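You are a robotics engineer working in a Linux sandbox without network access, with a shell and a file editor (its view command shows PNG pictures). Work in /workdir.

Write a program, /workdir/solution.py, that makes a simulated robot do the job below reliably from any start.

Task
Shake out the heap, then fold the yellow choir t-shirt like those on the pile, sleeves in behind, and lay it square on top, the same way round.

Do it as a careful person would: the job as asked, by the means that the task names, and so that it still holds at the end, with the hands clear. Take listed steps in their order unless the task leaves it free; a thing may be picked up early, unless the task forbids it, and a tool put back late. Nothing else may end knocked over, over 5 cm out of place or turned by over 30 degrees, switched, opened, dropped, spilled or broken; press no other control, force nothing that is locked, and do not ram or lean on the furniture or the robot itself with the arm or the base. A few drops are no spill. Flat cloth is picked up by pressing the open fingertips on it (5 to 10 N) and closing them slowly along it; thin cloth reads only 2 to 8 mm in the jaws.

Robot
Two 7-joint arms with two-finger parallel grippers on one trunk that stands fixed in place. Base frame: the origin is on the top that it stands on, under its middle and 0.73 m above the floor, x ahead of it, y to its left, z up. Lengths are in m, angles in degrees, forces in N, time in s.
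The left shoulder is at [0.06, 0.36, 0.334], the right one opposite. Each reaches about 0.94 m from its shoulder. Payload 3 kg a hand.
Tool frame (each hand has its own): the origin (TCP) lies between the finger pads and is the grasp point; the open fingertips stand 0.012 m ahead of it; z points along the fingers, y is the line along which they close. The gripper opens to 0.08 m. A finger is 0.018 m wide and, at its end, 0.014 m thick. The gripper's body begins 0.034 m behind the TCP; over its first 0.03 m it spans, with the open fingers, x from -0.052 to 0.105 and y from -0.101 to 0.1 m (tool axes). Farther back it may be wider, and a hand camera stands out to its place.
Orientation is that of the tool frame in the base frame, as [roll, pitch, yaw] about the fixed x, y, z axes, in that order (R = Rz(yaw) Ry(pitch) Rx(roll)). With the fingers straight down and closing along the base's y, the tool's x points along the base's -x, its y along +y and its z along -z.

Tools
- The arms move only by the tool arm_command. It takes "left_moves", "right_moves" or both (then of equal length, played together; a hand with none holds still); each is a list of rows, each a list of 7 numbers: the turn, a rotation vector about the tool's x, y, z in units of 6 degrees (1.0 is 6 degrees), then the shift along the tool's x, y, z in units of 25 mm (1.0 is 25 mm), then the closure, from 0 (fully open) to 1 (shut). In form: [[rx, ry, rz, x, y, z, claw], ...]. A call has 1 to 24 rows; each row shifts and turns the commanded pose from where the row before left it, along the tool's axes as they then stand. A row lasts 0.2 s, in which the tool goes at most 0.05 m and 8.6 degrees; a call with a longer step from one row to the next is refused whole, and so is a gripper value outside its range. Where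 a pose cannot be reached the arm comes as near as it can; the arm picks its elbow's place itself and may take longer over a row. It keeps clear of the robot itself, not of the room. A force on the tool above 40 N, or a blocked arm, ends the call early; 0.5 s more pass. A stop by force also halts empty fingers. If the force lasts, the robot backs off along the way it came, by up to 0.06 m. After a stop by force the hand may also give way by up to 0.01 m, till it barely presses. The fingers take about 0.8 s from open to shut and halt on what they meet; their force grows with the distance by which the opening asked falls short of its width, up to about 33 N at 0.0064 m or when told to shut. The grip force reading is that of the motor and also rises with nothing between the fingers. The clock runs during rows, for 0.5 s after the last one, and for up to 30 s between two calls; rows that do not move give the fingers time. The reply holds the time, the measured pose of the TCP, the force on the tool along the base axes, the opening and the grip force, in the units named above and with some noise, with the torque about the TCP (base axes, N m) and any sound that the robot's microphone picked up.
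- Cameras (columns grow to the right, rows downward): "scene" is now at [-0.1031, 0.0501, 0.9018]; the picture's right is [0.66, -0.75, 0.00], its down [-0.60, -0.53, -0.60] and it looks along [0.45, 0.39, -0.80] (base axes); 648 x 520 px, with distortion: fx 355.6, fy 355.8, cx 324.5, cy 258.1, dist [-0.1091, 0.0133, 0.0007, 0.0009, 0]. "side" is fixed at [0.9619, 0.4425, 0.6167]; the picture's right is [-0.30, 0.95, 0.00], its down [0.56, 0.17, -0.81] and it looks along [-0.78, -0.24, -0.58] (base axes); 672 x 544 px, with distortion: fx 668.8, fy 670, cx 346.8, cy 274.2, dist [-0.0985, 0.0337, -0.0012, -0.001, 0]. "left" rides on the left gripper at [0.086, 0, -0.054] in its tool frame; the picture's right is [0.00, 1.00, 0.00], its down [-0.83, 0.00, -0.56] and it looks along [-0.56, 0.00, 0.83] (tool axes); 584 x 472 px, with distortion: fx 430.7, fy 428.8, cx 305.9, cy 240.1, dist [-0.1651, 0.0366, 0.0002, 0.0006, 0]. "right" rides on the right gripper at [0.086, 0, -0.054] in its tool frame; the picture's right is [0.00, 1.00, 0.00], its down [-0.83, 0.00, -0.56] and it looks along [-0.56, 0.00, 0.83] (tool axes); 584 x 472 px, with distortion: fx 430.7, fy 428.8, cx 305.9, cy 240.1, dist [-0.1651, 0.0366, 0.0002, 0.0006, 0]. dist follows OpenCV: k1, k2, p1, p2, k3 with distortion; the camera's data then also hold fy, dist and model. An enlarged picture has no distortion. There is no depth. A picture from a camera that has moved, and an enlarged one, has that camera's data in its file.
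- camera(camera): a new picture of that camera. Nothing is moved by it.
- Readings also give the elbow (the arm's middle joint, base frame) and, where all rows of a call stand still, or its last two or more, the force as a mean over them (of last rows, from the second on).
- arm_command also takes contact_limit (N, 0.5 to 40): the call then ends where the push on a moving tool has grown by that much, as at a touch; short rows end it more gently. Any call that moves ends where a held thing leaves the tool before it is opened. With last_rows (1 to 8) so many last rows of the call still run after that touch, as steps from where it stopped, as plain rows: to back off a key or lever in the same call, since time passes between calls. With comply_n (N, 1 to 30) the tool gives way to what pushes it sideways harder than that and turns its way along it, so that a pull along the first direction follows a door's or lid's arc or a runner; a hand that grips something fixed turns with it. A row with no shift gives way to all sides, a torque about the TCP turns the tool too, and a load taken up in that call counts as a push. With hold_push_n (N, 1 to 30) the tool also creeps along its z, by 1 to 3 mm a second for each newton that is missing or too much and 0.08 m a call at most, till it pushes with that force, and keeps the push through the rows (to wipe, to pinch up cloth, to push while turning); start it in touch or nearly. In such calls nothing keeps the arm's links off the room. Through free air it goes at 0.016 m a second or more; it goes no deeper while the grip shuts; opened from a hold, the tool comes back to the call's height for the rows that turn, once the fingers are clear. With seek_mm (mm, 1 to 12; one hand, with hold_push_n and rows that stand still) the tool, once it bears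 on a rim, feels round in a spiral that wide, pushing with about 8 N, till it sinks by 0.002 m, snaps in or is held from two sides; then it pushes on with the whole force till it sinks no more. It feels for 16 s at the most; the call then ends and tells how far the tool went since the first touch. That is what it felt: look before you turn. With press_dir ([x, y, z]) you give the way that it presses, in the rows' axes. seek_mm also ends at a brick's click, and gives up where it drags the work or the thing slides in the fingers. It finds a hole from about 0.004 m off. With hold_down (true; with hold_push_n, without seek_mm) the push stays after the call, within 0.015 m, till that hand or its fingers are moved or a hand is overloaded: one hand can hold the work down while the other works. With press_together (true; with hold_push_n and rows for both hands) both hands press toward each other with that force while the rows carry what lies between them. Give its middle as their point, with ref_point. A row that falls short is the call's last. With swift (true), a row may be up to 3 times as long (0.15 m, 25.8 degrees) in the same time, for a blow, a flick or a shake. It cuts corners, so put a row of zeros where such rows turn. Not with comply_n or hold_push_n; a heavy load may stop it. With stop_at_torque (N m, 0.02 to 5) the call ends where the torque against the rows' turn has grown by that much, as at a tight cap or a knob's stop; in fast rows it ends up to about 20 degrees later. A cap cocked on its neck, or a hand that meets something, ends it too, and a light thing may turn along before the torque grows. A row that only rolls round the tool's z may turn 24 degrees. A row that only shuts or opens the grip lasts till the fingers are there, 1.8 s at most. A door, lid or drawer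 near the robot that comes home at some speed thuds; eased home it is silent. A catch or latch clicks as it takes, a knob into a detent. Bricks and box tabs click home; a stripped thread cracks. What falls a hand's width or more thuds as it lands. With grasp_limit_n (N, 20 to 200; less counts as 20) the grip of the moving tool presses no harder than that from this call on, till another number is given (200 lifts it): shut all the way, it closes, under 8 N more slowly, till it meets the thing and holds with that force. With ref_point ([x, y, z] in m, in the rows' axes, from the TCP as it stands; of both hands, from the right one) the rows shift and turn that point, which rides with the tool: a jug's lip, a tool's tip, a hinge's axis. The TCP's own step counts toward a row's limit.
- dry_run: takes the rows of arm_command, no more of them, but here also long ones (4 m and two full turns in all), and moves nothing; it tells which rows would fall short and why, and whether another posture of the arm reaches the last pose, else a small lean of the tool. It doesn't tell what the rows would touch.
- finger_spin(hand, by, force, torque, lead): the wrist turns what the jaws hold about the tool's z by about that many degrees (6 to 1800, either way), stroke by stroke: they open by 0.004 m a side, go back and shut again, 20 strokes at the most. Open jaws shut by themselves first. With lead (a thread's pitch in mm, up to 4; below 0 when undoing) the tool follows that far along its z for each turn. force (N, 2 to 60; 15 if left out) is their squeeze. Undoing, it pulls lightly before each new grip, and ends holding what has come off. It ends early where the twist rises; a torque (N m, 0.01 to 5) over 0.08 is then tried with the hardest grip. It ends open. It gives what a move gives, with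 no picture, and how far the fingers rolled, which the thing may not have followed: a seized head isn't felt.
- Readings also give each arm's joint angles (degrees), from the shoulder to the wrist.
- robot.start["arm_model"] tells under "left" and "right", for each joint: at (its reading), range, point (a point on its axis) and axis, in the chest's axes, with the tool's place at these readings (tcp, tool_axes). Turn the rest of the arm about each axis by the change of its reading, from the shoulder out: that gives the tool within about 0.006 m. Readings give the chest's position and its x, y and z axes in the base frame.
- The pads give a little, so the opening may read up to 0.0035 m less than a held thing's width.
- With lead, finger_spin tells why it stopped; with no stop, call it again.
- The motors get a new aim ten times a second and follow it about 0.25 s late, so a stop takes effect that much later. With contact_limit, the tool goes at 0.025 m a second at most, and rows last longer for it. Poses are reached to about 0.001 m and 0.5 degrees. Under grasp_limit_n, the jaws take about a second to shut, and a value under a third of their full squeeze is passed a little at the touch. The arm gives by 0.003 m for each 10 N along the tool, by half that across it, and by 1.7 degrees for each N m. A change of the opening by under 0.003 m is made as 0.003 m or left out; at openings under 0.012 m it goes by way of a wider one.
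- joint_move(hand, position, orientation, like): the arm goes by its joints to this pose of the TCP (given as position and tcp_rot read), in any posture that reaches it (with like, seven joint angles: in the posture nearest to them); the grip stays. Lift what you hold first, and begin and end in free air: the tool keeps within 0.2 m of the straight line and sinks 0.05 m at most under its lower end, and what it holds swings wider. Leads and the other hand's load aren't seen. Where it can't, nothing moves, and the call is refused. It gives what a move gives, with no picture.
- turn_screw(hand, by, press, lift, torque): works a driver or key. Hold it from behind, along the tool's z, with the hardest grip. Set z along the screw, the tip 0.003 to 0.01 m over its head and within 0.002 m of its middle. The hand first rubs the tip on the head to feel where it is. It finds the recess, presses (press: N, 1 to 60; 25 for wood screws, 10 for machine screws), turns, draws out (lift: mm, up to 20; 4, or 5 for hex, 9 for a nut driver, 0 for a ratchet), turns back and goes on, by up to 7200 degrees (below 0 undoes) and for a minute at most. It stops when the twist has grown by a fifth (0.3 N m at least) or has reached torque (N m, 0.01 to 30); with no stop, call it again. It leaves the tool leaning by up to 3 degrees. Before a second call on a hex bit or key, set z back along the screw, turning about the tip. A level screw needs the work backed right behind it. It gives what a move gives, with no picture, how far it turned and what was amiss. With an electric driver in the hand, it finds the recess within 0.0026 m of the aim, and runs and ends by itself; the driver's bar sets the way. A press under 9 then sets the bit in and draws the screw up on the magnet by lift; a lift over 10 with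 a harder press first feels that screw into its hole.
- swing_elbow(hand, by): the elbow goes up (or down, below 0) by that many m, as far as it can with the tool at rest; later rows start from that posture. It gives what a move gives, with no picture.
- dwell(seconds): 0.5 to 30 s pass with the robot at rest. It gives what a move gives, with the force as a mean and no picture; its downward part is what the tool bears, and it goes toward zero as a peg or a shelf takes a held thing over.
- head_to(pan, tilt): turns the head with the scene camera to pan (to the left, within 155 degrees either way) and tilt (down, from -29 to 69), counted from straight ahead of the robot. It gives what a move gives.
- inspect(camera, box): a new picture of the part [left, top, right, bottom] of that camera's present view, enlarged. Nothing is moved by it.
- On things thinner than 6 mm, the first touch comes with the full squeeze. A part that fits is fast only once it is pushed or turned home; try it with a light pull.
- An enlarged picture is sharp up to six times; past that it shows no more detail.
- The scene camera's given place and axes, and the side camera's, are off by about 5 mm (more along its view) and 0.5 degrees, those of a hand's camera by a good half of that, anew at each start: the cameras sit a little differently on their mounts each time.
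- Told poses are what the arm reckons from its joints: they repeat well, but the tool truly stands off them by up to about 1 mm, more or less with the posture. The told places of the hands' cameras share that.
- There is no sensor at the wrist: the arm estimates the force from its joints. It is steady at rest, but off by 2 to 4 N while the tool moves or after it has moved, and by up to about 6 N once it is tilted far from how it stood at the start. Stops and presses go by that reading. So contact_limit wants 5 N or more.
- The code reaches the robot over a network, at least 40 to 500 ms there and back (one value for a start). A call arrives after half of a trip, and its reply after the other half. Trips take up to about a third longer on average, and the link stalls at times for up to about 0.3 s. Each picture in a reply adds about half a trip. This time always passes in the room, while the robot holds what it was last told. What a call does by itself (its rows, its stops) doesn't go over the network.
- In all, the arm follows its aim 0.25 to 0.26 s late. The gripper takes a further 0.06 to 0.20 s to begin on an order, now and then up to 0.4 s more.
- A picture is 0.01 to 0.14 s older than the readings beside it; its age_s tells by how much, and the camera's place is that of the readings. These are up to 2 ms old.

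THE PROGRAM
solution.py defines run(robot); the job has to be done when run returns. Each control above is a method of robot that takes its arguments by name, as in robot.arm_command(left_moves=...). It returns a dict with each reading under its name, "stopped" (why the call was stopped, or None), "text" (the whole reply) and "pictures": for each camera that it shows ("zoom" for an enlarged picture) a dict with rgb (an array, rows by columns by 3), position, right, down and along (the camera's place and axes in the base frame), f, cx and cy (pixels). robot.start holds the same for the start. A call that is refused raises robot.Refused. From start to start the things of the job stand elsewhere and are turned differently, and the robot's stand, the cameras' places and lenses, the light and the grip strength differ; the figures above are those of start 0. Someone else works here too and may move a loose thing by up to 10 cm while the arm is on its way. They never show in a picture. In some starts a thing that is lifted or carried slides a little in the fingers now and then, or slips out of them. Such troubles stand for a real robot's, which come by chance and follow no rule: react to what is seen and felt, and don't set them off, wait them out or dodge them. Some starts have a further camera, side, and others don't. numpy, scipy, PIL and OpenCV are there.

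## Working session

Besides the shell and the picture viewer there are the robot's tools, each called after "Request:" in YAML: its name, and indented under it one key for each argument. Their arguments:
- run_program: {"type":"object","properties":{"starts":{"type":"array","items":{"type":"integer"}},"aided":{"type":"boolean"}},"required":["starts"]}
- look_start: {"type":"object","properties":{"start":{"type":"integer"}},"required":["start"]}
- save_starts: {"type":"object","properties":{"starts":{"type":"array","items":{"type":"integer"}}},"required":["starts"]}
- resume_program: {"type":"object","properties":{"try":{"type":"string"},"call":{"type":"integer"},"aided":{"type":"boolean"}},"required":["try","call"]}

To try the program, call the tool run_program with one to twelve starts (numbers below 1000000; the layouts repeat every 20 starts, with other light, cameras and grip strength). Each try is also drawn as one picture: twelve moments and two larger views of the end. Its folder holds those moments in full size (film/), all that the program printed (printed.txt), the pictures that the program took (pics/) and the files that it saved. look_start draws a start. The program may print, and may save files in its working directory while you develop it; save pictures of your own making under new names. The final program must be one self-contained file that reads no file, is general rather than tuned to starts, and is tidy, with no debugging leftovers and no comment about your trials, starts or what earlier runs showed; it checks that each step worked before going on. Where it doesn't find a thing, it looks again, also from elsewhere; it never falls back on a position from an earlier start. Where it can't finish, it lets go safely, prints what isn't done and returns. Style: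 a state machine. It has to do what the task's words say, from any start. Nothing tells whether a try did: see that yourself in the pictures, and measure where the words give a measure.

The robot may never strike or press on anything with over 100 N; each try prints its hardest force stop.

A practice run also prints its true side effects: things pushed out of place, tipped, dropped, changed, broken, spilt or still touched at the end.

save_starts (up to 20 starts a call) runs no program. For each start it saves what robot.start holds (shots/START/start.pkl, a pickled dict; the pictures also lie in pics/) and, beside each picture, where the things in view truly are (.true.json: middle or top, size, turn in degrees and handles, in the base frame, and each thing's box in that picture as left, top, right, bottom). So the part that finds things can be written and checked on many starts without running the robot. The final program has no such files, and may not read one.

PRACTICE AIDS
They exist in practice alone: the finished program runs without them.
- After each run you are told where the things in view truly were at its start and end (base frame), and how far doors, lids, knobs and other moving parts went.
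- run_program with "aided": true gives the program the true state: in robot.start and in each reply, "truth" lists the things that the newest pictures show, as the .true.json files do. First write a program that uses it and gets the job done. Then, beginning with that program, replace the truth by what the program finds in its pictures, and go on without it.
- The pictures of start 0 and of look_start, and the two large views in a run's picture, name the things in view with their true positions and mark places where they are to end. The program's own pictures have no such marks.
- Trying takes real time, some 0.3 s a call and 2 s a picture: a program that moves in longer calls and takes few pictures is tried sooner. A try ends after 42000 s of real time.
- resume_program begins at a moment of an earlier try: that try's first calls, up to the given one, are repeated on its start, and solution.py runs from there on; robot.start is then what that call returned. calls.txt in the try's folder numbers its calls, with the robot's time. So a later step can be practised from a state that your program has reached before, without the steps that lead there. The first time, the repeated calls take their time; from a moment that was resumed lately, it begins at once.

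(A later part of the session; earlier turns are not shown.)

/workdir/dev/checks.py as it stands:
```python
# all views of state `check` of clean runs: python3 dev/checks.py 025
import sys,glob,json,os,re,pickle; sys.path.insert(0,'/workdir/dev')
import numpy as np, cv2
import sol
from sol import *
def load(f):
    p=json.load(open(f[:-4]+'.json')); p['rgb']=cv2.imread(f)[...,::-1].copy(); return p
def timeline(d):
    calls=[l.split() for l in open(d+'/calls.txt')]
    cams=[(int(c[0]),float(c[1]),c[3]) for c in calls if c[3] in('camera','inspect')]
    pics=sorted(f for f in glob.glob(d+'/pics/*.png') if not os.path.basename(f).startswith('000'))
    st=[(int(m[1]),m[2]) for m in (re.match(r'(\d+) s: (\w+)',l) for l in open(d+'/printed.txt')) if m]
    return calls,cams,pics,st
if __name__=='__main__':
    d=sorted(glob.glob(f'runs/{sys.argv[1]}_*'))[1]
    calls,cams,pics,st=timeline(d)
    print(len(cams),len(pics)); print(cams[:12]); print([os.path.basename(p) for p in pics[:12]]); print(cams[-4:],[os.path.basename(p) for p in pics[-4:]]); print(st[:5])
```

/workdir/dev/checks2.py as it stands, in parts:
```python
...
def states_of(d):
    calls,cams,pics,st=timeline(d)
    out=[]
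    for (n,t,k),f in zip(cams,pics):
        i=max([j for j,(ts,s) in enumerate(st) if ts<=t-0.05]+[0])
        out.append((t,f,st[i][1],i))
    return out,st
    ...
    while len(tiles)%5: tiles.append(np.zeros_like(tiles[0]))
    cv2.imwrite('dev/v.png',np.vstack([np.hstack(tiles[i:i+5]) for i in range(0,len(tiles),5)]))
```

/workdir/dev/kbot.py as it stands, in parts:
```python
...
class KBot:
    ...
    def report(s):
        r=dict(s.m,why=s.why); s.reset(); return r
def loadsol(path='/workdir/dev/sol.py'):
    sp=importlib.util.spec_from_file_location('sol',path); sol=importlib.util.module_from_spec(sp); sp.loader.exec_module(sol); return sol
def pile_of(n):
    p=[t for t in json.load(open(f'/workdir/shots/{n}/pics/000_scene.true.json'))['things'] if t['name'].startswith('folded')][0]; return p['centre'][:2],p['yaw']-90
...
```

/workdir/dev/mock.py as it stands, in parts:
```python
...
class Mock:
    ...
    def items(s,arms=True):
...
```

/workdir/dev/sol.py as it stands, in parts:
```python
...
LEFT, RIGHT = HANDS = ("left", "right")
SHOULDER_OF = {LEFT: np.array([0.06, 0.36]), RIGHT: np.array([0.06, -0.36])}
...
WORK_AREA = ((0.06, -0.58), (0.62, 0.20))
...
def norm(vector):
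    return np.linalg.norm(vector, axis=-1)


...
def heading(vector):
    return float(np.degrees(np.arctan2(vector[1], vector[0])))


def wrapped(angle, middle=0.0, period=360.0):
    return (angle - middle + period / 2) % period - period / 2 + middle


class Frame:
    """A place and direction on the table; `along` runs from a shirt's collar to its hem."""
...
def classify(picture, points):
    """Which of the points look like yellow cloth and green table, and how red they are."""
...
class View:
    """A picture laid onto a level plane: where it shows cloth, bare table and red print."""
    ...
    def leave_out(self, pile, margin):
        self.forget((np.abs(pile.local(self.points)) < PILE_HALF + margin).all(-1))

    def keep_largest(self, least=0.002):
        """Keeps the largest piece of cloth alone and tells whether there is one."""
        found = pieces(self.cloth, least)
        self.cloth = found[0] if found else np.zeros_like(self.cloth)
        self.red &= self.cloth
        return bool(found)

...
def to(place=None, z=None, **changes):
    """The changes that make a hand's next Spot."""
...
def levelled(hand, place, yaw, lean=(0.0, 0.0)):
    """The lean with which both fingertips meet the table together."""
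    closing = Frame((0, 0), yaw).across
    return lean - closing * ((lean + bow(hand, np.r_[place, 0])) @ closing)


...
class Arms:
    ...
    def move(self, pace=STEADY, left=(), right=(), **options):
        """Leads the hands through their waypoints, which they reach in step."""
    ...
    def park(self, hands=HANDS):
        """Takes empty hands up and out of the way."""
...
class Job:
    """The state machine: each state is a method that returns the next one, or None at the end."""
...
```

Request:
run_program:
  starts: [80,81,82,83,84,85,86,87,88,89,90,96]

```text
start 80: the program ran to its end; ended at 188 s after 100 calls; force stops 0; side effects: none; picture: runs/026_start80/film.png
truly, at the start (base frame, m): yellow choir t-shirt middle [0.422, 0.481, 0.03], its own corners (two of the hem, then the upper outer ends) [[0.432, 0.513, 0.002], [0.444, 0.454, 0.002], [0.433, 0.37, 0.001], [0.372, 0.517, 0.001]], the middle of its top edge [0.415, 0.463, 0.052], 20% lying open; folded choir t-shirt middle [0.306, 0.204, 0.037], turned 95.0 degrees; folded choir t-shirt middle [0.303, 0.199, 0.016], turned 93.0 degrees; shirt board middle [0.307, 0.202, 0.003], turned 94.0 degrees
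truly, at the end (base frame, m): yellow choir t-shirt middle [0.322, 0.199, 0.059], its own corners (two of the hem, then the upper outer ends) [[0.239, 0.186, 0.049], [0.241, 0.228, 0.054], [0.271, 0.16, 0.049], [0.299, 0.241, 0.057]], the middle of its top edge [0.208, 0.181, 0.05], 29% lying open; folded choir t-shirt middle [0.306, 0.203, 0.037], turned 95.0 degrees; folded choir t-shirt middle [0.303, 0.199, 0.016], turned 93.0 degrees; shirt board middle [0.307, 0.202, 0.003], turned 94.0 degrees
truly, parts that move: brown master box left back ear turns from 90 (shut) to 0 (open) degrees: 0 at the start, 0 to 0 on the way, 0 at the end
0 s: survey
0 s: take_heap
15 s: hang
39 s: hang
48 s: take_second_corner
55 s: spread
70 s: choose_holds
72 s: assess
74 s: take_shoulders
90 s: lay_by_shoulders
108 s: assess
116 s: halve
137 s: take_fold
156 s: stack
172 s: pat
183 s: check
Done: the shirt lies folded on the pile.

start 81: the program ran to its end; ended at 226 s after 113 calls; force stops 0; side effects: none; picture: runs/026_start81/film.png
truly, at the start (base frame, m): yellow choir t-shirt middle [0.422, 0.481, 0.03], its own corners (two of the hem, then the upper outer ends) [[0.432, 0.513, 0.002], [0.444, 0.454, 0.002], [0.433, 0.37, 0.001], [0.372, 0.517, 0.001]], the middle of its top edge [0.415, 0.463, 0.052], 20% lying open; folded choir t-shirt middle [0.349, 0.22, 0.037], turned 98.0 degrees; folded choir t-shirt middle [0.346, 0.213, 0.016], turned 96.0 degrees; shirt board middle [0.349, 0.218, 0.003], turned 97.0 degrees
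truly, at the end (base frame, m): yellow choir t-shirt middle [0.353, 0.221, 0.06], its own corners (two of the hem, then the upper outer ends) [[0.263, 0.196, 0.049], [0.26, 0.244, 0.049], [0.324, 0.182, 0.049], [0.321, 0.265, 0.062]], the middle of its top edge [0.239, 0.201, 0.058], 27% lying open; folded choir t-shirt middle [0.349, 0.22, 0.037], turned 98.0 degrees; folded choir t-shirt middle [0.346, 0.213, 0.016], turned 96.0 degrees; shirt board middle [0.349, 0.218, 0.003], turned 97.0 degrees
truly, parts that move: brown master box left back ear turns from 90 (shut) to 0 (open) degrees: 0 at the start, 0 to 0 on the way, 0 at the end
0 s: survey
0 s: take_heap
17 s: hang
42 s: hang
52 s: take_second_corner
60 s: spread
73 s: choose_holds
76 s: assess
78 s: take_shoulders
95 s: lay_by_shoulders
114 s: assess
123 s: take_side
134 s: lay_by_side
145 s: assess
150 s: halve
171 s: take_fold
192 s: stack
208 s: pat
220 s: check
Done: the shirt lies folded on the pile.

start 82: the program ran to its end; ended at 280 s after 143 calls; force stops 0; side effects: none; picture: runs/026_start82/film.png
truly, at the start (base frame, m): yellow choir t-shirt middle [0.428, 0.459, 0.03], its own corners (two of the hem, then the upper outer ends) [[0.418, 0.428, 0.002], [0.406, 0.486, 0.002], [0.417, 0.57, 0.001], [0.477, 0.423, 0.001]], the middle of its top edge [0.435, 0.477, 0.052], 19% lying open; folded choir t-shirt middle [0.319, 0.236, 0.037], turned 85.0 degrees; folded choir t-shirt middle [0.318, 0.239, 0.016], turned 84.0 degrees; shirt board middle [0.32, 0.235, 0.003], turned 84.0 degrees
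truly, at the end (base frame, m): yellow choir t-shirt middle [0.36, -0.326, 0.02], its own corners (two of the hem, then the upper outer ends) [[0.36, -0.329, 0.002], [0.293, -0.44, 0.012], [0.397, -0.417, 0.045], [0.394, -0.164, 0.011]], the middle of its top edge [0.379, -0.282, 0.036], 30% lying open; folded choir t-shirt middle [0.319, 0.236, 0.037], turned 85.0 degrees; folded choir t-shirt middle [0.318, 0.239, 0.016], turned 84.0 degrees; shirt board middle [0.32, 0.235, 0.003], turned 84.0 degrees
0 s: survey
0 s: take_heap
15 s: hang
39 s: hang
48 s: take_second_corner
56 s: spread
69 s: choose_holds
70 s: assess
73 s: take_heap
Trouble: an arm fell short
76 s: recover
79 s: assess
82 s: take_heap
Trouble: an arm fell short
85 s: recover
86 s: assess
90 s: take_heap
Trouble: an arm fell short
93 s: recover
96 s: assess
99 s: take_heap
Trouble: an arm fell short
102 s: recover
103 s: assess
107 s: take_heap
Trouble: an arm fell short
109 s: recover
111 s: assess
115 s: take_heap
Trouble: an arm fell short
118 s: recover
120 s: assess
123 s: take_heap
Trouble: an arm fell short
126 s: recover
129 s: assess
132 s: take_heap
Trouble: an arm fell short
135 s: recover
136 s: assess
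140 s: take_heap
Trouble: an arm fell short
142 s: recover
145 s: assess
148 s: take_heap
Trouble: an arm fell short
151 s: recover
153 s: assess
156 s: take_heap
Trouble: an arm fell short
159 s: recover
161 s: assess
164 s: take_heap
Trouble: an arm fell short
167 s: recover
169 s: assess
172 s: take_heap
Trouble: an arm fell short
175 s: recover
176 s: assess
180 s: take_heap
Trouble: an arm fell short
183 s: recover
186 s: assess
189 s: take_heap
Trouble: an arm fell short
192 s: recover
195 s: assess
198 s: take_heap
Trouble: an arm fell short
201 s: recover
202 s: assess
206 s: take_heap
Trouble: an arm fell short
209 s: recover
210 s: assess
214 s: take_heap
Trouble: an arm fell short
216 s: recover
218 s: assess
221 s: take_heap
Trouble: an arm fell short
224 s: recover
226 s: assess
230 s: take_heap
Trouble: an arm fell short
233 s: recover
236 s: assess
239 s: take_heap
Trouble: an arm fell short
242 s: recover
244 s: assess
247 s: take_heap
Trouble: an arm fell short
250 s: recover
251 s: assess
254 s: take_heap
Trouble: an arm fell short
257 s: recover
260 s: assess
263 s: take_heap
Trouble: an arm fell short
266 s: recover
268 s: assess
271 s: take_heap
Trouble: an arm fell short
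Not done: the shirt does not lie folded on the pile.

start 83: the program ran to its end; ended at 571 s after 338 calls; force stops 0; side effects: none; picture: runs/026_start83/film.png
truly, at the start (base frame, m): yellow choir t-shirt middle [0.42, 0.464, 0.033], its own corners (two of the hem, then the upper outer ends) [[0.485, 0.467, 0.002], [0.43, 0.469, 0.001], [0.392, 0.562, 0.001], [0.477, 0.386, 0.006]], the middle of its top edge [0.338, 0.47, 0.002], 20% lying open; folded choir t-shirt middle [0.376, 0.177, 0.037], turned 94.0 degrees; folded choir t-shirt middle [0.372, 0.174, 0.016], turned 92.0 degrees; shirt board middle [0.376, 0.176, 0.003], turned 93.0 degrees
truly, at the end (base frame, m): yellow choir t-shirt middle [0.388, 0.176, 0.059], its own corners (two of the hem, then the upper outer ends) [[0.292, 0.163, 0.049], [0.293, 0.206, 0.049], [0.36, 0.13, 0.049], [0.354, 0.192, 0.063]], the middle of its top edge [0.282, 0.174, 0.052], 27% lying open; folded choir t-shirt middle [0.376, 0.177, 0.037], turned 94.0 degrees; folded choir t-shirt middle [0.372, 0.174, 0.016], turned 92.0 degrees; shirt board middle [0.376, 0.176, 0.003], turned 93.0 degrees
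0 s: survey
0 s: take_heap
14 s: hang
36 s: hang
45 s: take_second_corner
52 s: spread
66 s: choose_holds
67 s: assess
70 s: take_shoulders
70 s: take_hem
78 s: hang
89 s: take_second_corner
96 s: spread
109 s: choose_holds
111 s: assess
113 s: take_hem
120 s: hang
130 s: take_second_corner
138 s: spread
152 s: choose_holds
153 s: assess
156 s: take_shoulders
156 s: take_hem
164 s: hang
173 s: take_second_corner
180 s: spread
193 s: choose_holds
195 s: assess
197 s: take_hem
208 s: hang
217 s: take_second_corner
224 s: spread
238 s: choose_holds
240 s: assess
242 s: take_hem
250 s: hang
260 s: take_second_corner
266 s: spread
280 s: choose_holds
282 s: assess
284 s: take_shoulders
299 s: lay_by_shoulders
316 s: assess
324 s: halve
344 s: take_fold
350 s: take_heap
362 s: hang
382 s: hang
391 s: take_second_corner
398 s: spread
412 s: choose_holds
414 s: assess
416 s: take_shoulders
429 s: lay_by_shoulders
446 s: assess
456 s: take_side
466 s: lay_by_side
476 s: assess
481 s: take_side
492 s: lay_by_side
502 s: assess
506 s: halve
526 s: take_fold
542 s: stack
555 s: pat
566 s: check
Done: the shirt lies folded on the pile.

start 84: the program ran to its end; ended at 575 s after 338 calls; force stops 1, the hardest at 49 N; side effects: none; picture: runs/026_start84/film.png
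truly, at the start (base frame, m): yellow choir t-shirt middle [0.428, 0.459, 0.03], its own corners (two of the hem, then the upper outer ends) [[0.417, 0.428, 0.002], [0.406, 0.486, 0.002], [0.417, 0.571, 0.001], [0.477, 0.424, 0.001]], the middle of its top edge [0.434, 0.477, 0.051], 19% lying open; folded choir t-shirt middle [0.32, 0.184, 0.037], turned 96.0 degrees; folded choir t-shirt middle [0.316, 0.179, 0.016], turned 95.0 degrees; shirt board middle [0.32, 0.182, 0.003], turned 95.0 degrees
truly, at the end (base frame, m): yellow choir t-shirt middle [0.327, 0.18, 0.06], its own corners (two of the hem, then the upper outer ends) [[0.257, 0.139, 0.049], [0.248, 0.185, 0.051], [0.299, 0.139, 0.049], [0.292, 0.211, 0.063]], the middle of its top edge [0.21, 0.177, 0.049], 28% lying open; folded choir t-shirt middle [0.32, 0.184, 0.037], turned 96.0 degrees; folded choir t-shirt middle [0.316, 0.179, 0.016], turned 95.0 degrees; shirt board middle [0.32, 0.182, 0.003], turned 95.0 degrees
0 s: survey
0 s: take_heap
15 s: hang
36 s: hang
45 s: take_second_corner
52 s: spread
64 s: choose_holds
66 s: assess
69 s: take_hem
88 s: hang
99 s: take_second_corner
106 s: spread
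118 s: choose_holds
120 s: assess
122 s: take_hem
132 s: hang
141 s: take_second_corner
148 s: spread
160 s: choose_holds
162 s: assess
164 s: take_hem
171 s: hang
183 s: take_second_corner
191 s: spread
204 s: choose_holds
206 s: assess
208 s: take_hem
217 s: hang
226 s: take_second_corner
233 s: spread
247 s: choose_holds
248 s: assess
251 s: take_hem
258 s: hang
267 s: take_second_corner
275 s: spread
289 s: choose_holds
290 s: assess
293 s: take_shoulders
306 s: lay_by_shoulders
324 s: assess
333 s: take_hem
342 s: hang
351 s: take_second_corner
359 s: spread
373 s: choose_holds
375 s: assess
377 s: take_hem
387 s: hang
396 s: take_second_corner
404 s: spread
418 s: choose_holds
420 s: assess
422 s: take_hem
431 s: hang
441 s: take_second_corner
448 s: spread
464 s: choose_holds
465 s: assess
468 s: take_shoulders
483 s: lay_by_shoulders
500 s: assess
509 s: halve
528 s: take_fold
545 s: stack
560 s: pat
570 s: check
Done: the shirt lies folded on the pile.

start 85: the program ran to its end; ended at 1012 s after 632 calls; force stops 1, the hardest at 44 N; side effects: none; picture: runs/026_start85/film.png
truly, at the start (base frame, m): yellow choir t-shirt middle [0.428, 0.459, 0.03], its own corners (two of the hem, then the upper outer ends) [[0.418, 0.428, 0.002], [0.406, 0.486, 0.002], [0.417, 0.57, 0.001], [0.477, 0.423, 0.001]], the middle of its top edge [0.435, 0.477, 0.051], 19% lying open; folded choir t-shirt middle [0.333, 0.164, 0.037], turned 68.0 degrees; folded choir t-shirt middle [0.333, 0.161, 0.016], turned 67.0 degrees; shirt board middle [0.333, 0.163, 0.003], turned 67.0 degrees
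truly, at the end (base frame, m): yellow choir t-shirt middle [0.349, 0.157, 0.059], its own corners (two of the hem, then the upper outer ends) [[0.265, 0.177, 0.049], [0.273, 0.211, 0.054], [0.285, 0.13, 0.049], [0.347, 0.205, 0.062]], the middle of its top edge [0.249, 0.209, 0.05], 27% lying open; folded choir t-shirt middle [0.333, 0.164, 0.037], turned 68.0 degrees; folded choir t-shirt middle [0.333, 0.161, 0.016], turned 67.0 degrees; shirt board middle [0.333, 0.163, 0.003], turned 67.0 degrees
0 s: survey
0 s: take_heap
14 s: hang
38 s: hang
47 s: take_second_corner
53 s: spread
Trouble: the shirt slipped out of the fingers
68 s: recover
70 s: assess
72 s: search
75 s: take_heap
87 s: hang
109 s: hang
130 s: hang
139 s: take_second_corner
145 s: spread
158 s: choose_holds
159 s: assess
162 s: take_hem
171 s: hang
181 s: take_second_corner
187 s: spread
202 s: choose_holds
203 s: assess
206 s: take_heap
217 s: hang
238 s: hang
248 s: take_second_corner
254 s: spread
268 s: choose_holds
270 s: assess
272 s: take_hem
280 s: hang
290 s: take_second_corner
297 s: spread
310 s: choose_holds
312 s: assess
314 s: take_hem
324 s: hang
333 s: take_second_corner
339 s: spread
352 s: choose_holds
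354 s: assess
357 s: take_hem
368 s: hang
377 s: take_second_corner
383 s: spread
398 s: choose_holds
399 s: assess
401 s: take_hem
412 s: hang
421 s: take_second_corner
428 s: spread
442 s: choose_holds
443 s: assess
446 s: take_heap
463 s: hang
485 s: hang
494 s: take_second_corner
500 s: spread
514 s: choose_holds
515 s: assess
518 s: take_hem
529 s: hang
538 s: take_second_corner
545 s: spread
558 s: choose_holds
560 s: assess
562 s: take_heap
572 s: hang
593 s: hang
602 s: take_second_corner
610 s: spread
624 s: choose_holds
625 s: assess
628 s: take_hem
637 s: hang
648 s: take_second_corner
654 s: spread
667 s: choose_holds
669 s: assess
671 s: take_hem
680 s: hang
689 s: take_second_corner
695 s: spread
710 s: choose_holds
711 s: assess
714 s: take_hem
724 s: hang
733 s: take_second_corner
740 s: spread
754 s: choose_holds
755 s: assess
758 s: take_hem
768 s: hang
778 s: take_second_corner
784 s: spread
798 s: choose_holds
805 s: lay_by_side
817 s: assess
822 s: take_hem
833 s: hang
842 s: take_second_corner
849 s: spread
862 s: choose_holds
864 s: assess
866 s: take_hem
876 s: hang
886 s: take_second_corner
892 s: spread
907 s: choose_holds
908 s: assess
910 s: take_shoulders
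923 s: lay_by_shoulders
940 s: assess
947 s: halve
967 s: take_fold
983 s: stack
997 s: pat
1008 s: check
Done: the shirt lies folded on the pile.

start 86: the program ran to its end; ended at 209 s after 118 calls; force stops 0; side effects: none; picture: runs/026_start86/film.png
truly, at the start (base frame, m): yellow choir t-shirt middle [0.43, 0.476, 0.033], its own corners (two of the hem, then the upper outer ends) [[0.364, 0.473, 0.002], [0.42, 0.471, 0.001], [0.458, 0.378, 0.001], [0.372, 0.554, 0.006]], the middle of its top edge [0.512, 0.47, 0.002], 20% lying open; folded choir t-shirt middle [0.358, 0.227, 0.037], turned 100.0 degrees
truly, at the end (base frame, m): yellow choir t-shirt middle [0.373, 0.225, 0.06], its own corners (two of the hem, then the upper outer ends) [[0.297, 0.217, 0.049], [0.264, 0.248, 0.049], [0.365, 0.18, 0.048], [0.329, 0.241, 0.057]], the middle of its top edge [0.258, 0.216, 0.049], 28% lying open; folded choir t-shirt middle [0.358, 0.227, 0.037], turned 100.0 degrees; folded choir t-shirt middle [0.355, 0.22, 0.016], turned 98.0 degrees; shirt board middle [0.359, 0.226, 0.003], turned 99.0 degrees
0 s: survey
0 s: take_heap
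15 s: hang
38 s: hang
48 s: take_second_corner
54 s: spread
69 s: choose_holds
70 s: assess
73 s: take_hem
84 s: hang
94 s: take_second_corner
101 s: spread
115 s: choose_holds
123 s: lay_by_side
136 s: assess
141 s: halve
163 s: take_fold
181 s: stack
194 s: pat
205 s: check
Done: the shirt lies folded on the pile.

start 87: the program ran to its end; ended at 309 s after 172 calls; force stops 0; side effects: choir tee is still touched; picture: runs/026_start87/film.png
truly, at the start (base frame, m): yellow choir t-shirt middle [0.428, 0.459, 0.03], its own corners (two of the hem, then the upper outer ends) [[0.418, 0.428, 0.002], [0.406, 0.486, 0.002], [0.417, 0.57, 0.001], [0.477, 0.423, 0.001]], the middle of its top edge [0.435, 0.477, 0.051], 19% lying open; folded choir t-shirt middle [0.328, 0.174, 0.037], turned 108.0 degrees; folded choir t-shirt middle [0.327, 0.171, 0.016], turned 107.0 degrees; shirt board middle [0.329, 0.173, 0.003], turned 108.0 degrees
truly, at the end (base frame, m): yellow choir t-shirt middle [0.419, -0.5, 0.064], its own corners (two of the hem, then the upper outer ends) [[0.45, -0.363, 0.002], [0.363, -0.342, 0.005], [0.389, -0.468, 0.029], [0.469, -0.583, 0.061]], the middle of its top edge [0.426, -0.583, 0.174], 35% lying open; folded choir t-shirt middle [0.328, 0.174, 0.037], turned 108.0 degrees; folded choir t-shirt middle [0.327, 0.171, 0.016], turned 107.0 degrees; shirt board middle [0.329, 0.173, 0.003], turned 108.0 degrees
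0 s: survey
0 s: take_heap
14 s: hang
38 s: hang
47 s: take_second_corner
53 s: spread
66 s: choose_holds
68 s: assess
70 s: take_hem
80 s: hang
89 s: take_second_corner
95 s: spread
110 s: choose_holds
112 s: assess
114 s: take_heap
Trouble: an arm fell short
116 s: recover
118 s: assess
121 s: take_heap
Trouble: an arm fell short
124 s: recover
125 s: assess
129 s: take_heap
Trouble: an arm fell short
132 s: recover
134 s: assess
137 s: take_heap
Trouble: an arm fell short
140 s: recover
143 s: assess
146 s: take_heap
Trouble: an arm fell short
149 s: recover
150 s: assess
153 s: take_heap
Trouble: an arm fell short
156 s: recover
157 s: assess
160 s: take_heap
Trouble: an arm fell short
163 s: recover
164 s: assess
168 s: take_heap
Trouble: an arm fell short
170 s: recover
172 s: assess
175 s: take_heap
Trouble: an arm fell short
178 s: recover
179 s: assess
182 s: take_heap
Trouble: an arm fell short
186 s: recover
188 s: assess
191 s: take_heap
Trouble: an arm fell short
194 s: recover
195 s: assess
199 s: take_heap
Trouble: an arm fell short
201 s: recover
202 s: assess
206 s: take_heap
Trouble: an arm fell short
208 s: recover
210 s: assess
213 s: take_heap
Trouble: an arm fell short
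216 s: recover
217 s: assess
221 s: take_heap
Trouble: an arm fell short
223 s: recover
224 s: assess
228 s: take_heap
Trouble: an arm fell short
231 s: recover
232 s: assess
235 s: take_heap
Trouble: an arm fell short
239 s: recover
240 s: assess
244 s: take_heap
Trouble: an arm fell short
247 s: recover
248 s: assess
252 s: take_heap
Trouble: an arm fell short
255 s: recover
256 s: assess
260 s: take_heap
Trouble: an arm fell short
262 s: recover
263 s: assess
267 s: take_heap
Trouble: an arm fell short
270 s: recover
271 s: assess
275 s: take_heap
Trouble: an arm fell short
278 s: recover
279 s: assess
284 s: take_heap
Trouble: an arm fell short
286 s: recover
288 s: assess
292 s: take_heap
Trouble: an arm fell short
295 s: recover
296 s: assess
300 s: take_heap
Trouble: an arm fell short
Not done: the shirt does not lie folded on the pile.

start 88: the program ran to its end; ended at 204 s after 126 calls; force stops 0; side effects: none; picture: runs/026_start88/film.png
truly, at the start (base frame, m): yellow choir t-shirt middle [0.42, 0.464, 0.033], its own corners (two of the hem, then the upper outer ends) [[0.485, 0.467, 0.002], [0.43, 0.469, 0.001], [0.392, 0.562, 0.001], [0.477, 0.386, 0.006]], the middle of its top edge [0.338, 0.47, 0.002], 20% lying open; folded choir t-shirt middle [0.335, 0.221, 0.037], turned 98.0 degrees; folded choir t-shirt middle [0.332, 0.214, 0.016], turned 97.0 degrees
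truly, at the end (base frame, m): yellow choir t-shirt middle [0.347, 0.22, 0.061], its own corners (two of the hem, then the upper outer ends) [[0.268, 0.203, 0.05], [0.269, 0.222, 0.059], [0.319, 0.158, 0.048], [0.316, 0.252, 0.056]], the middle of its top edge [0.233, 0.212, 0.054], 27% lying open; folded choir t-shirt middle [0.335, 0.221, 0.037], turned 98.0 degrees; folded choir t-shirt middle [0.332, 0.214, 0.016], turned 97.0 degrees; shirt board middle [0.336, 0.219, 0.003], turned 98.0 degrees
0 s: survey
0 s: take_heap
13 s: hang
32 s: hang
41 s: take_second_corner
48 s: spread
60 s: choose_holds
61 s: assess
63 s: take_shoulders
63 s: take_hem
70 s: hang
79 s: take_second_corner
85 s: spread
99 s: choose_holds
100 s: assess
102 s: take_shoulders
116 s: lay_by_shoulders
134 s: assess
142 s: halve
160 s: take_fold
176 s: stack
190 s: pat
200 s: check
Done: the shirt lies folded on the pile.

start 89: the program ran to its end; ended at 187 s after 106 calls; force stops 1, the hardest at 53 N; side effects: none; picture: runs/026_start89/film.png
truly, at the start (base frame, m): yellow choir t-shirt middle [0.422, 0.481, 0.03], its own corners (two of the hem, then the upper outer ends) [[0.432, 0.513, 0.002], [0.444, 0.454, 0.002], [0.433, 0.37, 0.001], [0.372, 0.517, 0.001]], the middle of its top edge [0.415, 0.463, 0.052], 20% lying open; folded choir t-shirt middle [0.344, 0.186, 0.037], turned 99.0 degrees; folded choir t-shirt middle [0.341, 0.178, 0.016], turned 97.0 degrees; shirt board middle [0.344, 0.184, 0.003], turned 98.0 degrees
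truly, at the end (base frame, m): yellow choir t-shirt middle [0.356, 0.183, 0.059], its own corners (two of the hem, then the upper outer ends) [[0.252, 0.149, 0.05], [0.269, 0.198, 0.053], [0.343, 0.141, 0.049], [0.318, 0.194, 0.057]], the middle of its top edge [0.244, 0.175, 0.05], 28% lying open; folded choir t-shirt middle [0.344, 0.186, 0.037], turned 99.0 degrees; folded choir t-shirt middle [0.341, 0.178, 0.016], turned 97.0 degrees; shirt board middle [0.344, 0.184, 0.003], turned 98.0 degrees
0 s: survey
0 s: take_heap
14 s: hang
36 s: hang
46 s: take_second_corner
52 s: spread
66 s: choose_holds
68 s: assess
70 s: take_shoulders
84 s: lay_by_shoulders
102 s: assess
110 s: halve
140 s: take_fold
157 s: stack
171 s: pat
183 s: check
Done: the shirt lies folded on the pile.

start 90: the program ran to its end; ended at 231 s after 139 calls; force stops 0; side effects: none; picture: runs/026_start90/film.png
truly, at the start (base frame, m): yellow choir t-shirt middle [0.43, 0.476, 0.033], its own corners (two of the hem, then the upper outer ends) [[0.364, 0.473, 0.002], [0.42, 0.471, 0.001], [0.458, 0.378, 0.001], [0.372, 0.554, 0.006]], the middle of its top edge [0.512, 0.47, 0.002], 20% lying open; folded choir t-shirt middle [0.298, 0.225, 0.037], turned 93.0 degrees; folded choir t-shirt middle [0.294, 0.222, 0.016], turned 92.0 degrees; shirt board middle [0.298, 0.224, 0.003], turned 92.0 degrees
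truly, at the end (base frame, m): yellow choir t-shirt middle [0.307, 0.222, 0.06], its own corners (two of the hem, then the upper outer ends) [[0.222, 0.214, 0.049], [0.203, 0.256, 0.049], [0.26, 0.19, 0.049], [0.29, 0.251, 0.058]], the middle of its top edge [0.199, 0.209, 0.053], 28% lying open; folded choir t-shirt middle [0.298, 0.225, 0.037], turned 93.0 degrees; folded choir t-shirt middle [0.294, 0.222, 0.016], turned 92.0 degrees; shirt board middle [0.298, 0.224, 0.003], turned 92.0 degrees
0 s: survey
0 s: take_heap
14 s: hang
36 s: hang
44 s: take_second_corner
52 s: spread
65 s: choose_holds
66 s: assess
69 s: take_hem
78 s: hang
87 s: take_second_corner
95 s: spread
107 s: choose_holds
113 s: lay_by_side
126 s: assess
132 s: take_shoulders
145 s: lay_by_shoulders
161 s: assess
168 s: halve
189 s: take_fold
204 s: stack
216 s: pat
227 s: check
Done: the shirt lies folded on the pile.

start 96: the program ran to its end; ended at 357 s after 209 calls; force stops 0; side effects: none; picture: runs/026_start96/film.png
truly, at the start (base frame, m): yellow choir t-shirt middle [0.43, 0.476, 0.033], its own corners (two of the hem, then the upper outer ends) [[0.365, 0.473, 0.002], [0.42, 0.471, 0.001], [0.458, 0.378, 0.001], [0.373, 0.554, 0.006]], the middle of its top edge [0.512, 0.47, 0.002], 20% lying open; folded choir t-shirt middle [0.326, 0.176, 0.037], turned 78.0 degrees; folded choir t-shirt middle [0.325, 0.18, 0.016], turned 77.0 degrees; shirt board middle [0.326, 0.174, 0.003], turned 78.0 degrees
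truly, at the end (base frame, m): yellow choir t-shirt middle [0.332, 0.172, 0.059], its own corners (two of the hem, then the upper outer ends) [[0.25, 0.19, 0.049], [0.259, 0.212, 0.054], [0.269, 0.138, 0.048], [0.341, 0.215, 0.06]], the middle of its top edge [0.219, 0.192, 0.049], 27% lying open; folded choir t-shirt middle [0.326, 0.176, 0.037], turned 78.0 degrees; folded choir t-shirt middle [0.325, 0.18, 0.016], turned 77.0 degrees; shirt board middle [0.326, 0.174, 0.003], turned 78.0 degrees
0 s: survey
0 s: take_heap
15 s: hang
38 s: hang
48 s: take_second_corner
55 s: spread
70 s: choose_holds
71 s: assess
74 s: take_shoulders
74 s: take_hem
82 s: hang
91 s: take_second_corner
98 s: spread
112 s: choose_holds
114 s: assess
116 s: take_hem
126 s: hang
135 s: take_second_corner
143 s: spread
157 s: choose_holds
158 s: assess
161 s: take_hem
170 s: hang
180 s: take_second_corner
186 s: spread
201 s: choose_holds
203 s: assess
205 s: take_shoulders
205 s: take_hem
213 s: hang
222 s: take_second_corner
229 s: spread
241 s: choose_holds
242 s: assess
245 s: take_shoulders
262 s: lay_by_shoulders
280 s: assess
288 s: halve
308 s: take_fold
325 s: stack
341 s: pat
352 s: check
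Done: the shirt lies folded on the pile.
```

```bash
cd /workdir && cat > dev/span.py <<'E'
# pictures of a clean run between two times: span.py RUN:T0:T1 ...
from checks2 import *
T=[]
for a in sys.argv[1:]:
    r,t0,t1=a.split(':'); d='runs/'+r.replace('_','_start'); S,st=states_of(d)
    for t,f,s,i in S:
        if float(t0)<=t<=float(t1):
            p=load(f); im=p['rgb'][...,::-1].copy(); im=cv2.convertScaleAbs(im,alpha=220/np.percentile(im.max(2),97)); im=cv2.resize(im,(400,320)); cv2.putText(im,f'{r} {t} {s}',(4,18),0,0.55,(255,255,255),2); T.append(im)
while len(T)%5: T.append(np.zeros_like(T[0]))
cv2.imwrite('dev/v.png',np.vstack([np.hstack(T[i:i+5]) for i in range(0,len(T),5)]))
E
python3 dev/span.py 026_82:30:83 026_87:68:130 026_87:298:302
```

```text
(no output)
```

View /workdir/dev/v.png

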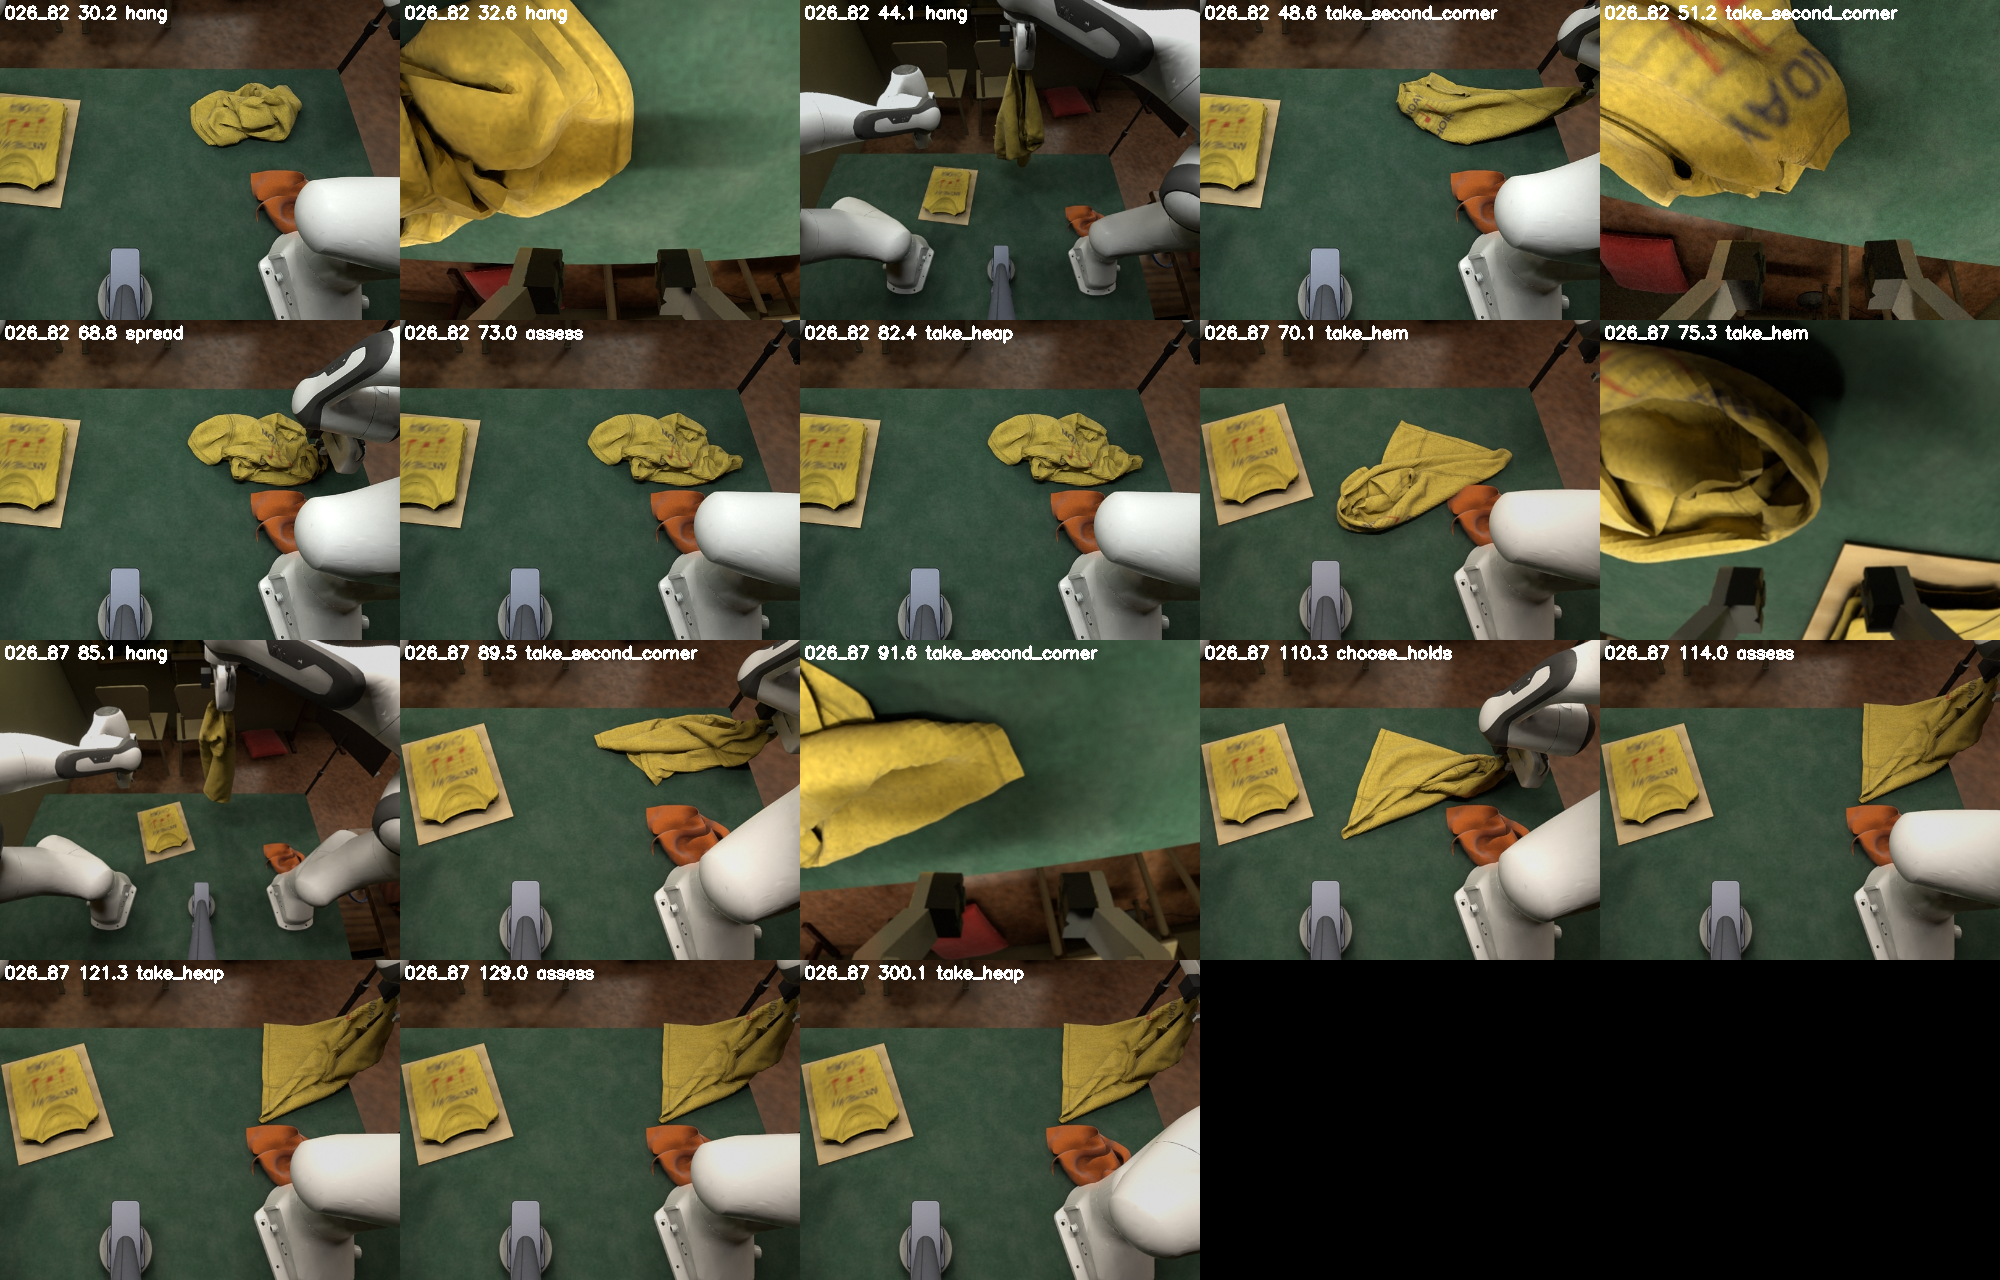

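View /workdir/runs/026_start87/film.png

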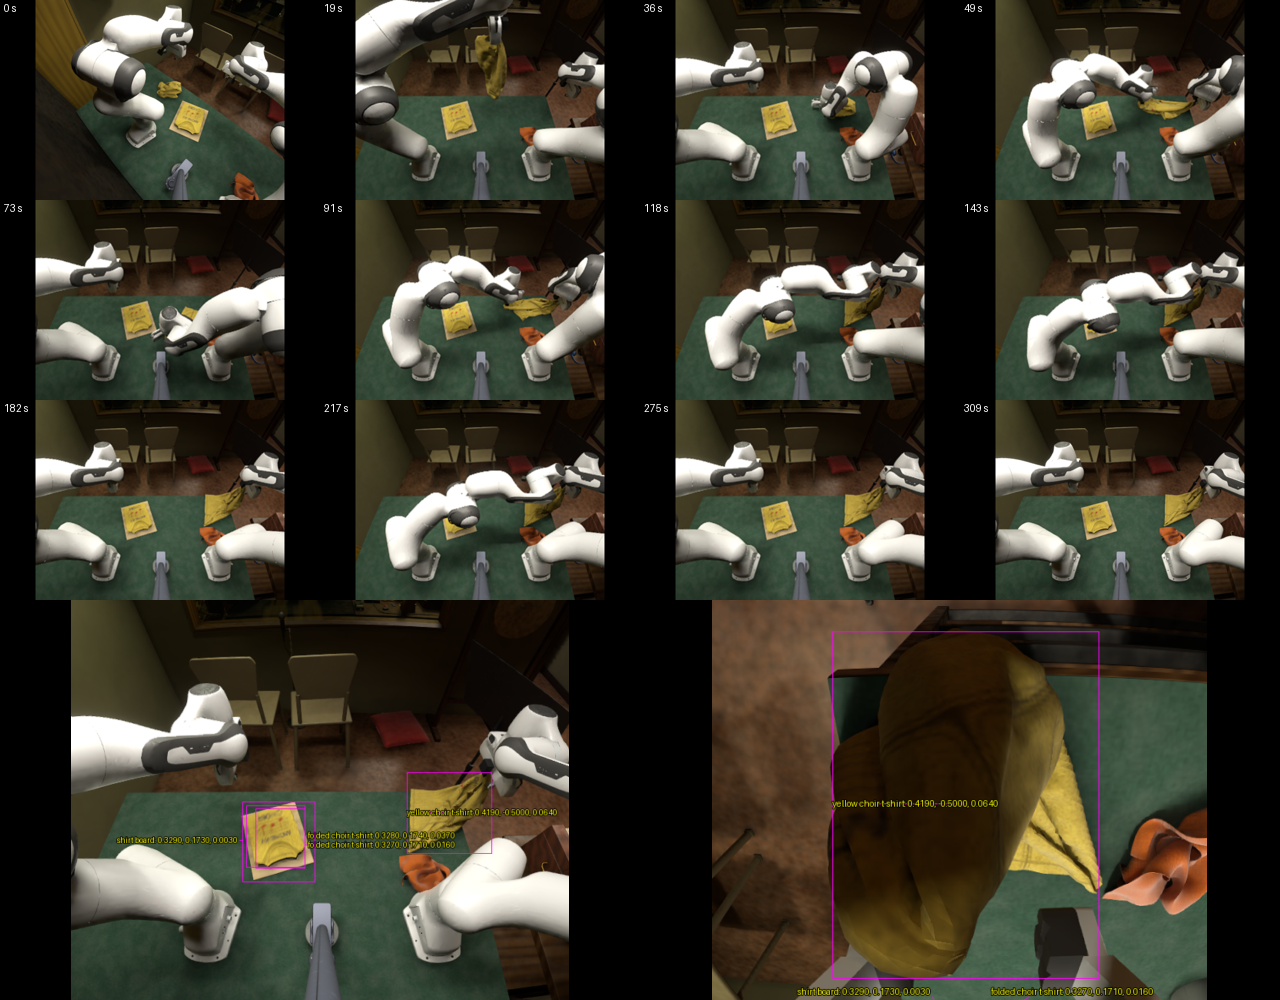

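```bash
cd /workdir && cat dev/res.py | cut -c1-260; awk '$2>104 && $2<119' runs/026_start87/calls.txt | tr '\n' ';'; echo; awk '$2>66 && $2<77' runs/026_start82/calls.txt | tr '\n' ';'; echo; cat > /tmp/reach.py <<'E'
import sys; sys.path.insert(0,'/workdir/dev')
from kbot import *
sol=loadsol()
for x in (0.25,0.36,0.48):
  for y in (-0.1,-0.15,-0.2,-0.25,-0.3):
    b=KBot(2); job=sol.Job(b); a=job.arms; a.park(); b.report(); place=np.array([x,y]); yaw=sol.wrapped(sol.heading(place-sol.SHOULDER_OF['left'])-60)
    try:
        a.move(sol.SWIFT,left=[sol.to(place,0.21,yaw=yaw,gap=0.056,lean=25*sol.Frame((0,0),yaw).along)]); a.move(sol.BRISK,left=[sol.to(place,0.12,lean=sol.levelled('left',place,yaw)),sol.to(place,0.02),sol.to(place,0.36)]); ok='ok'
    except sol.Trouble as e: ok=str(e)
    r=b.report(); print(x,y,round(float(sol.norm(place-sol.SHOULDER_OF['left'])),2),ok,{k:(np.round(v,3) if np.isscalar(v) else v) for k,v in r.items() if k in('meet','own','err')} if isinstance(r,dict) else r)
E
timeout 200 python3 /tmp/reach.py | cut -c1-200
```

```text
import os
def resume(robot, first, pile, shift, limit=90, **attrs):
    global _P, TIME_LIMIT
    TIME_LIMIT = limit
    _P = Proxy(robot); _P.state = "start"
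    job = DevJob(_P); job.pile = Frame(pile[:2], pile[2]); job.shift = np.array(shift); job.errors = [job.shift]; job.head = WORK_HEAD; job.table_edge = 0.545
    job.__dict__.update(attrs); job.survey = getattr(job, first); job.run(); log("END done", job.done, "t", _P.t, "real", _time.time() - _T0)
    return job
65 105.5 s arm_command;66 107.2 s arm_command;67 108.2 s arm_command;68 110.2 s joint_move;69 110.3 s inspect;70 111.5 s arm_command;71 112.5 s arm_command;72 113.9 s joint_move;73 114.0 s inspect;74 116.5 s arm_command;75 117.9 s arm_command;
38 66.3 s arm_command;39 68.6 s joint_move;40 68.8 s inspect;41 70.2 s arm_command;42 71.3 s arm_command;43 72.8 s joint_move;44 73.0 s inspect;45 76.1 s arm_command;
0.25 -0.1 0.5 ok {'meet': np.float64(0.064), 'own': np.float64(0.176), 'err': np.float64(0.0)}
0.25 -0.15 0.54 ok {'meet': np.float64(0.035), 'own': np.float64(0.181), 'err': np.float64(0.0)}
0.25 -0.2 0.59 ok {'meet': np.float64(0.017), 'own': np.float64(0.185), 'err': np.float64(0.0)}
0.25 -0.25 0.64 ok {'meet': np.float64(-0.004), 'own': np.float64(0.187), 'err': np.float64(0.0)}
0.25 -0.3 0.69 ok {'meet': np.float64(-0.033), 'own': np.float64(0.19), 'err': np.float64(0.0)}
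0.36 -0.1 0.55 ok {'meet': np.float64(0.14), 'own': np.float64(0.197), 'err': np.float64(0.0)}
0.36 -0.15 0.59 ok {'meet': np.float64(0.105), 'own': np.float64(0.2), 'err': np.float64(0.0)}
0.36 -0.2 0.64 ok {'meet': np.float64(0.06), 'own': np.float64(0.2), 'err': np.float64(0.0)}
0.36 -0.25 0.68 ok {'meet': np.float64(0.017), 'own': np.float64(0.203), 'err': np.float64(0.0)}
0.36 -0.3 0.72 ok {'meet': np.float64(-0.021), 'own': np.float64(0.203), 'err': np.float64(0.0)}
0.48 -0.1 0.62 ok {'meet': np.float64(0.158), 'own': np.float64(0.217), 'err': np.float64(0.0)}
0.48 -0.15 0.66 ok {'meet': np.float64(0.112), 'own': np.float64(0.22), 'err': np.float64(0.0)}
0.48 -0.2 0.7 ok {'meet': np.float64(0.066), 'own': np.float64(0.216), 'err': np.float64(0.0)}
0.48 -0.25 0.74 ok {'meet': np.float64(0.023), 'own': np.float64(0.219), 'err': np.float64(0.0)}
0.48 -0.3 0.78 ok {'meet': np.float64(-0.006), 'own': np.float64(0.216), 'err': np.float64(0.003)}
```

```bash
cd /workdir && cat > dev/snag.py <<'E'
from checks2 import *
from kbot import pile_of
from multiprocessing import Pool
PARK={LEFT:np.array([0.44,0.27,0.28]),RIGHT:np.array([0.42,-0.55,0.25])}
def one(d):
    n=int(d.split('start')[1]); calls,cams,pics,st=timeline(d); seq=list(zip(cams,pics)); out=[]; pile=Frame(*pile_of(n%20))
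    for c,f in seq:
        if not f.endswith('zoom.png'): continue
        s=[s for ts,s in st if ts<=c[1]-0.75][-1]
        if n in(82,87) and c[1]>135: continue
        pic=load(f); v=View(pic,WORK_AREA); v.leave_out(pile,(0.018,0.04))
        if not v.keep_largest(): continue
        mid=np.r_[v.points[v.cloth].mean(0),0]
        out.append((n,c[1],s,[float(classify(pic,np.linspace(PARK[h],mid,40)[None,3:16])[0].mean()) for h in HANDS],float(norm(mid[:2]-SHOULDER_OF[LEFT])),float(v.area)))
    return out
if __name__=='__main__':
    with Pool(2) as p: R=sum(p.map(one,sorted(glob.glob('runs/025_*')+glob.glob('runs/026_*'))),[])
    print(len(R))
    print('left',[(r[0],r[1],r[2],round(r[3][0],2)) for r in sorted(R,key=lambda r:-r[3][0])[:5]])
    P=[r for r in R if r[2] in('assess','take_fold')]
    print('right',[(r[0],r[1],r[2],round(r[3][1],2)) for r in sorted(P,key=lambda r:-r[3][1])[:12]])
    print('small',[(r[0],r[1],round(r[4],2),round(r[5],3)) for r in P if r[5]<0.056 and r[2]=='assess'])
E
timeout 500 python3 dev/snag.py
```

```text
469
left [(68, 26.5, 'hang', 0.0), (68, 42.9, 'hang', 0.0), (68, 61.5, 'spread', 0.0), (68, 65.0, 'assess', 0.0), (68, 80.9, 'hang', 0.0)]
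right [(87, 114.0, 'assess', 0.77), (87, 129.0, 'assess', 0.77), (87, 121.3, 'assess', 0.69), (68, 65.0, 'assess', 0.0), (68, 104.1, 'assess', 0.0), (68, 152.1, 'assess', 0.0), (68, 192.7, 'assess', 0.0), (68, 229.8, 'assess', 0.0), (68, 255.1, 'take_fold', 0.0), (69, 69.4, 'assess', 0.0), (69, 128.4, 'assess', 0.0), (69, 172.9, 'assess', 0.0)]
small [(82, 73.0, 0.76, 0.047), (82, 82.4, 0.76, 0.047), (82, 89.8, 0.76, 0.047), (82, 99.3, 0.76, 0.047), (82, 106.8, 0.76, 0.047), (82, 114.9, 0.76, 0.047), (82, 123.1, 0.76, 0.047), (82, 132.3, 0.76, 0.047), (85, 162.3, 0.66, 0.056), (85, 205.9, 0.66, 0.053), (85, 445.7, 0.62, 0.052), (85, 562.2, 0.59, 0.05), (87, 114.0, 0.9, 0.052), (87, 121.3, 0.9, 0.052), (87, 129.0, 0.9, 0.052)]
```

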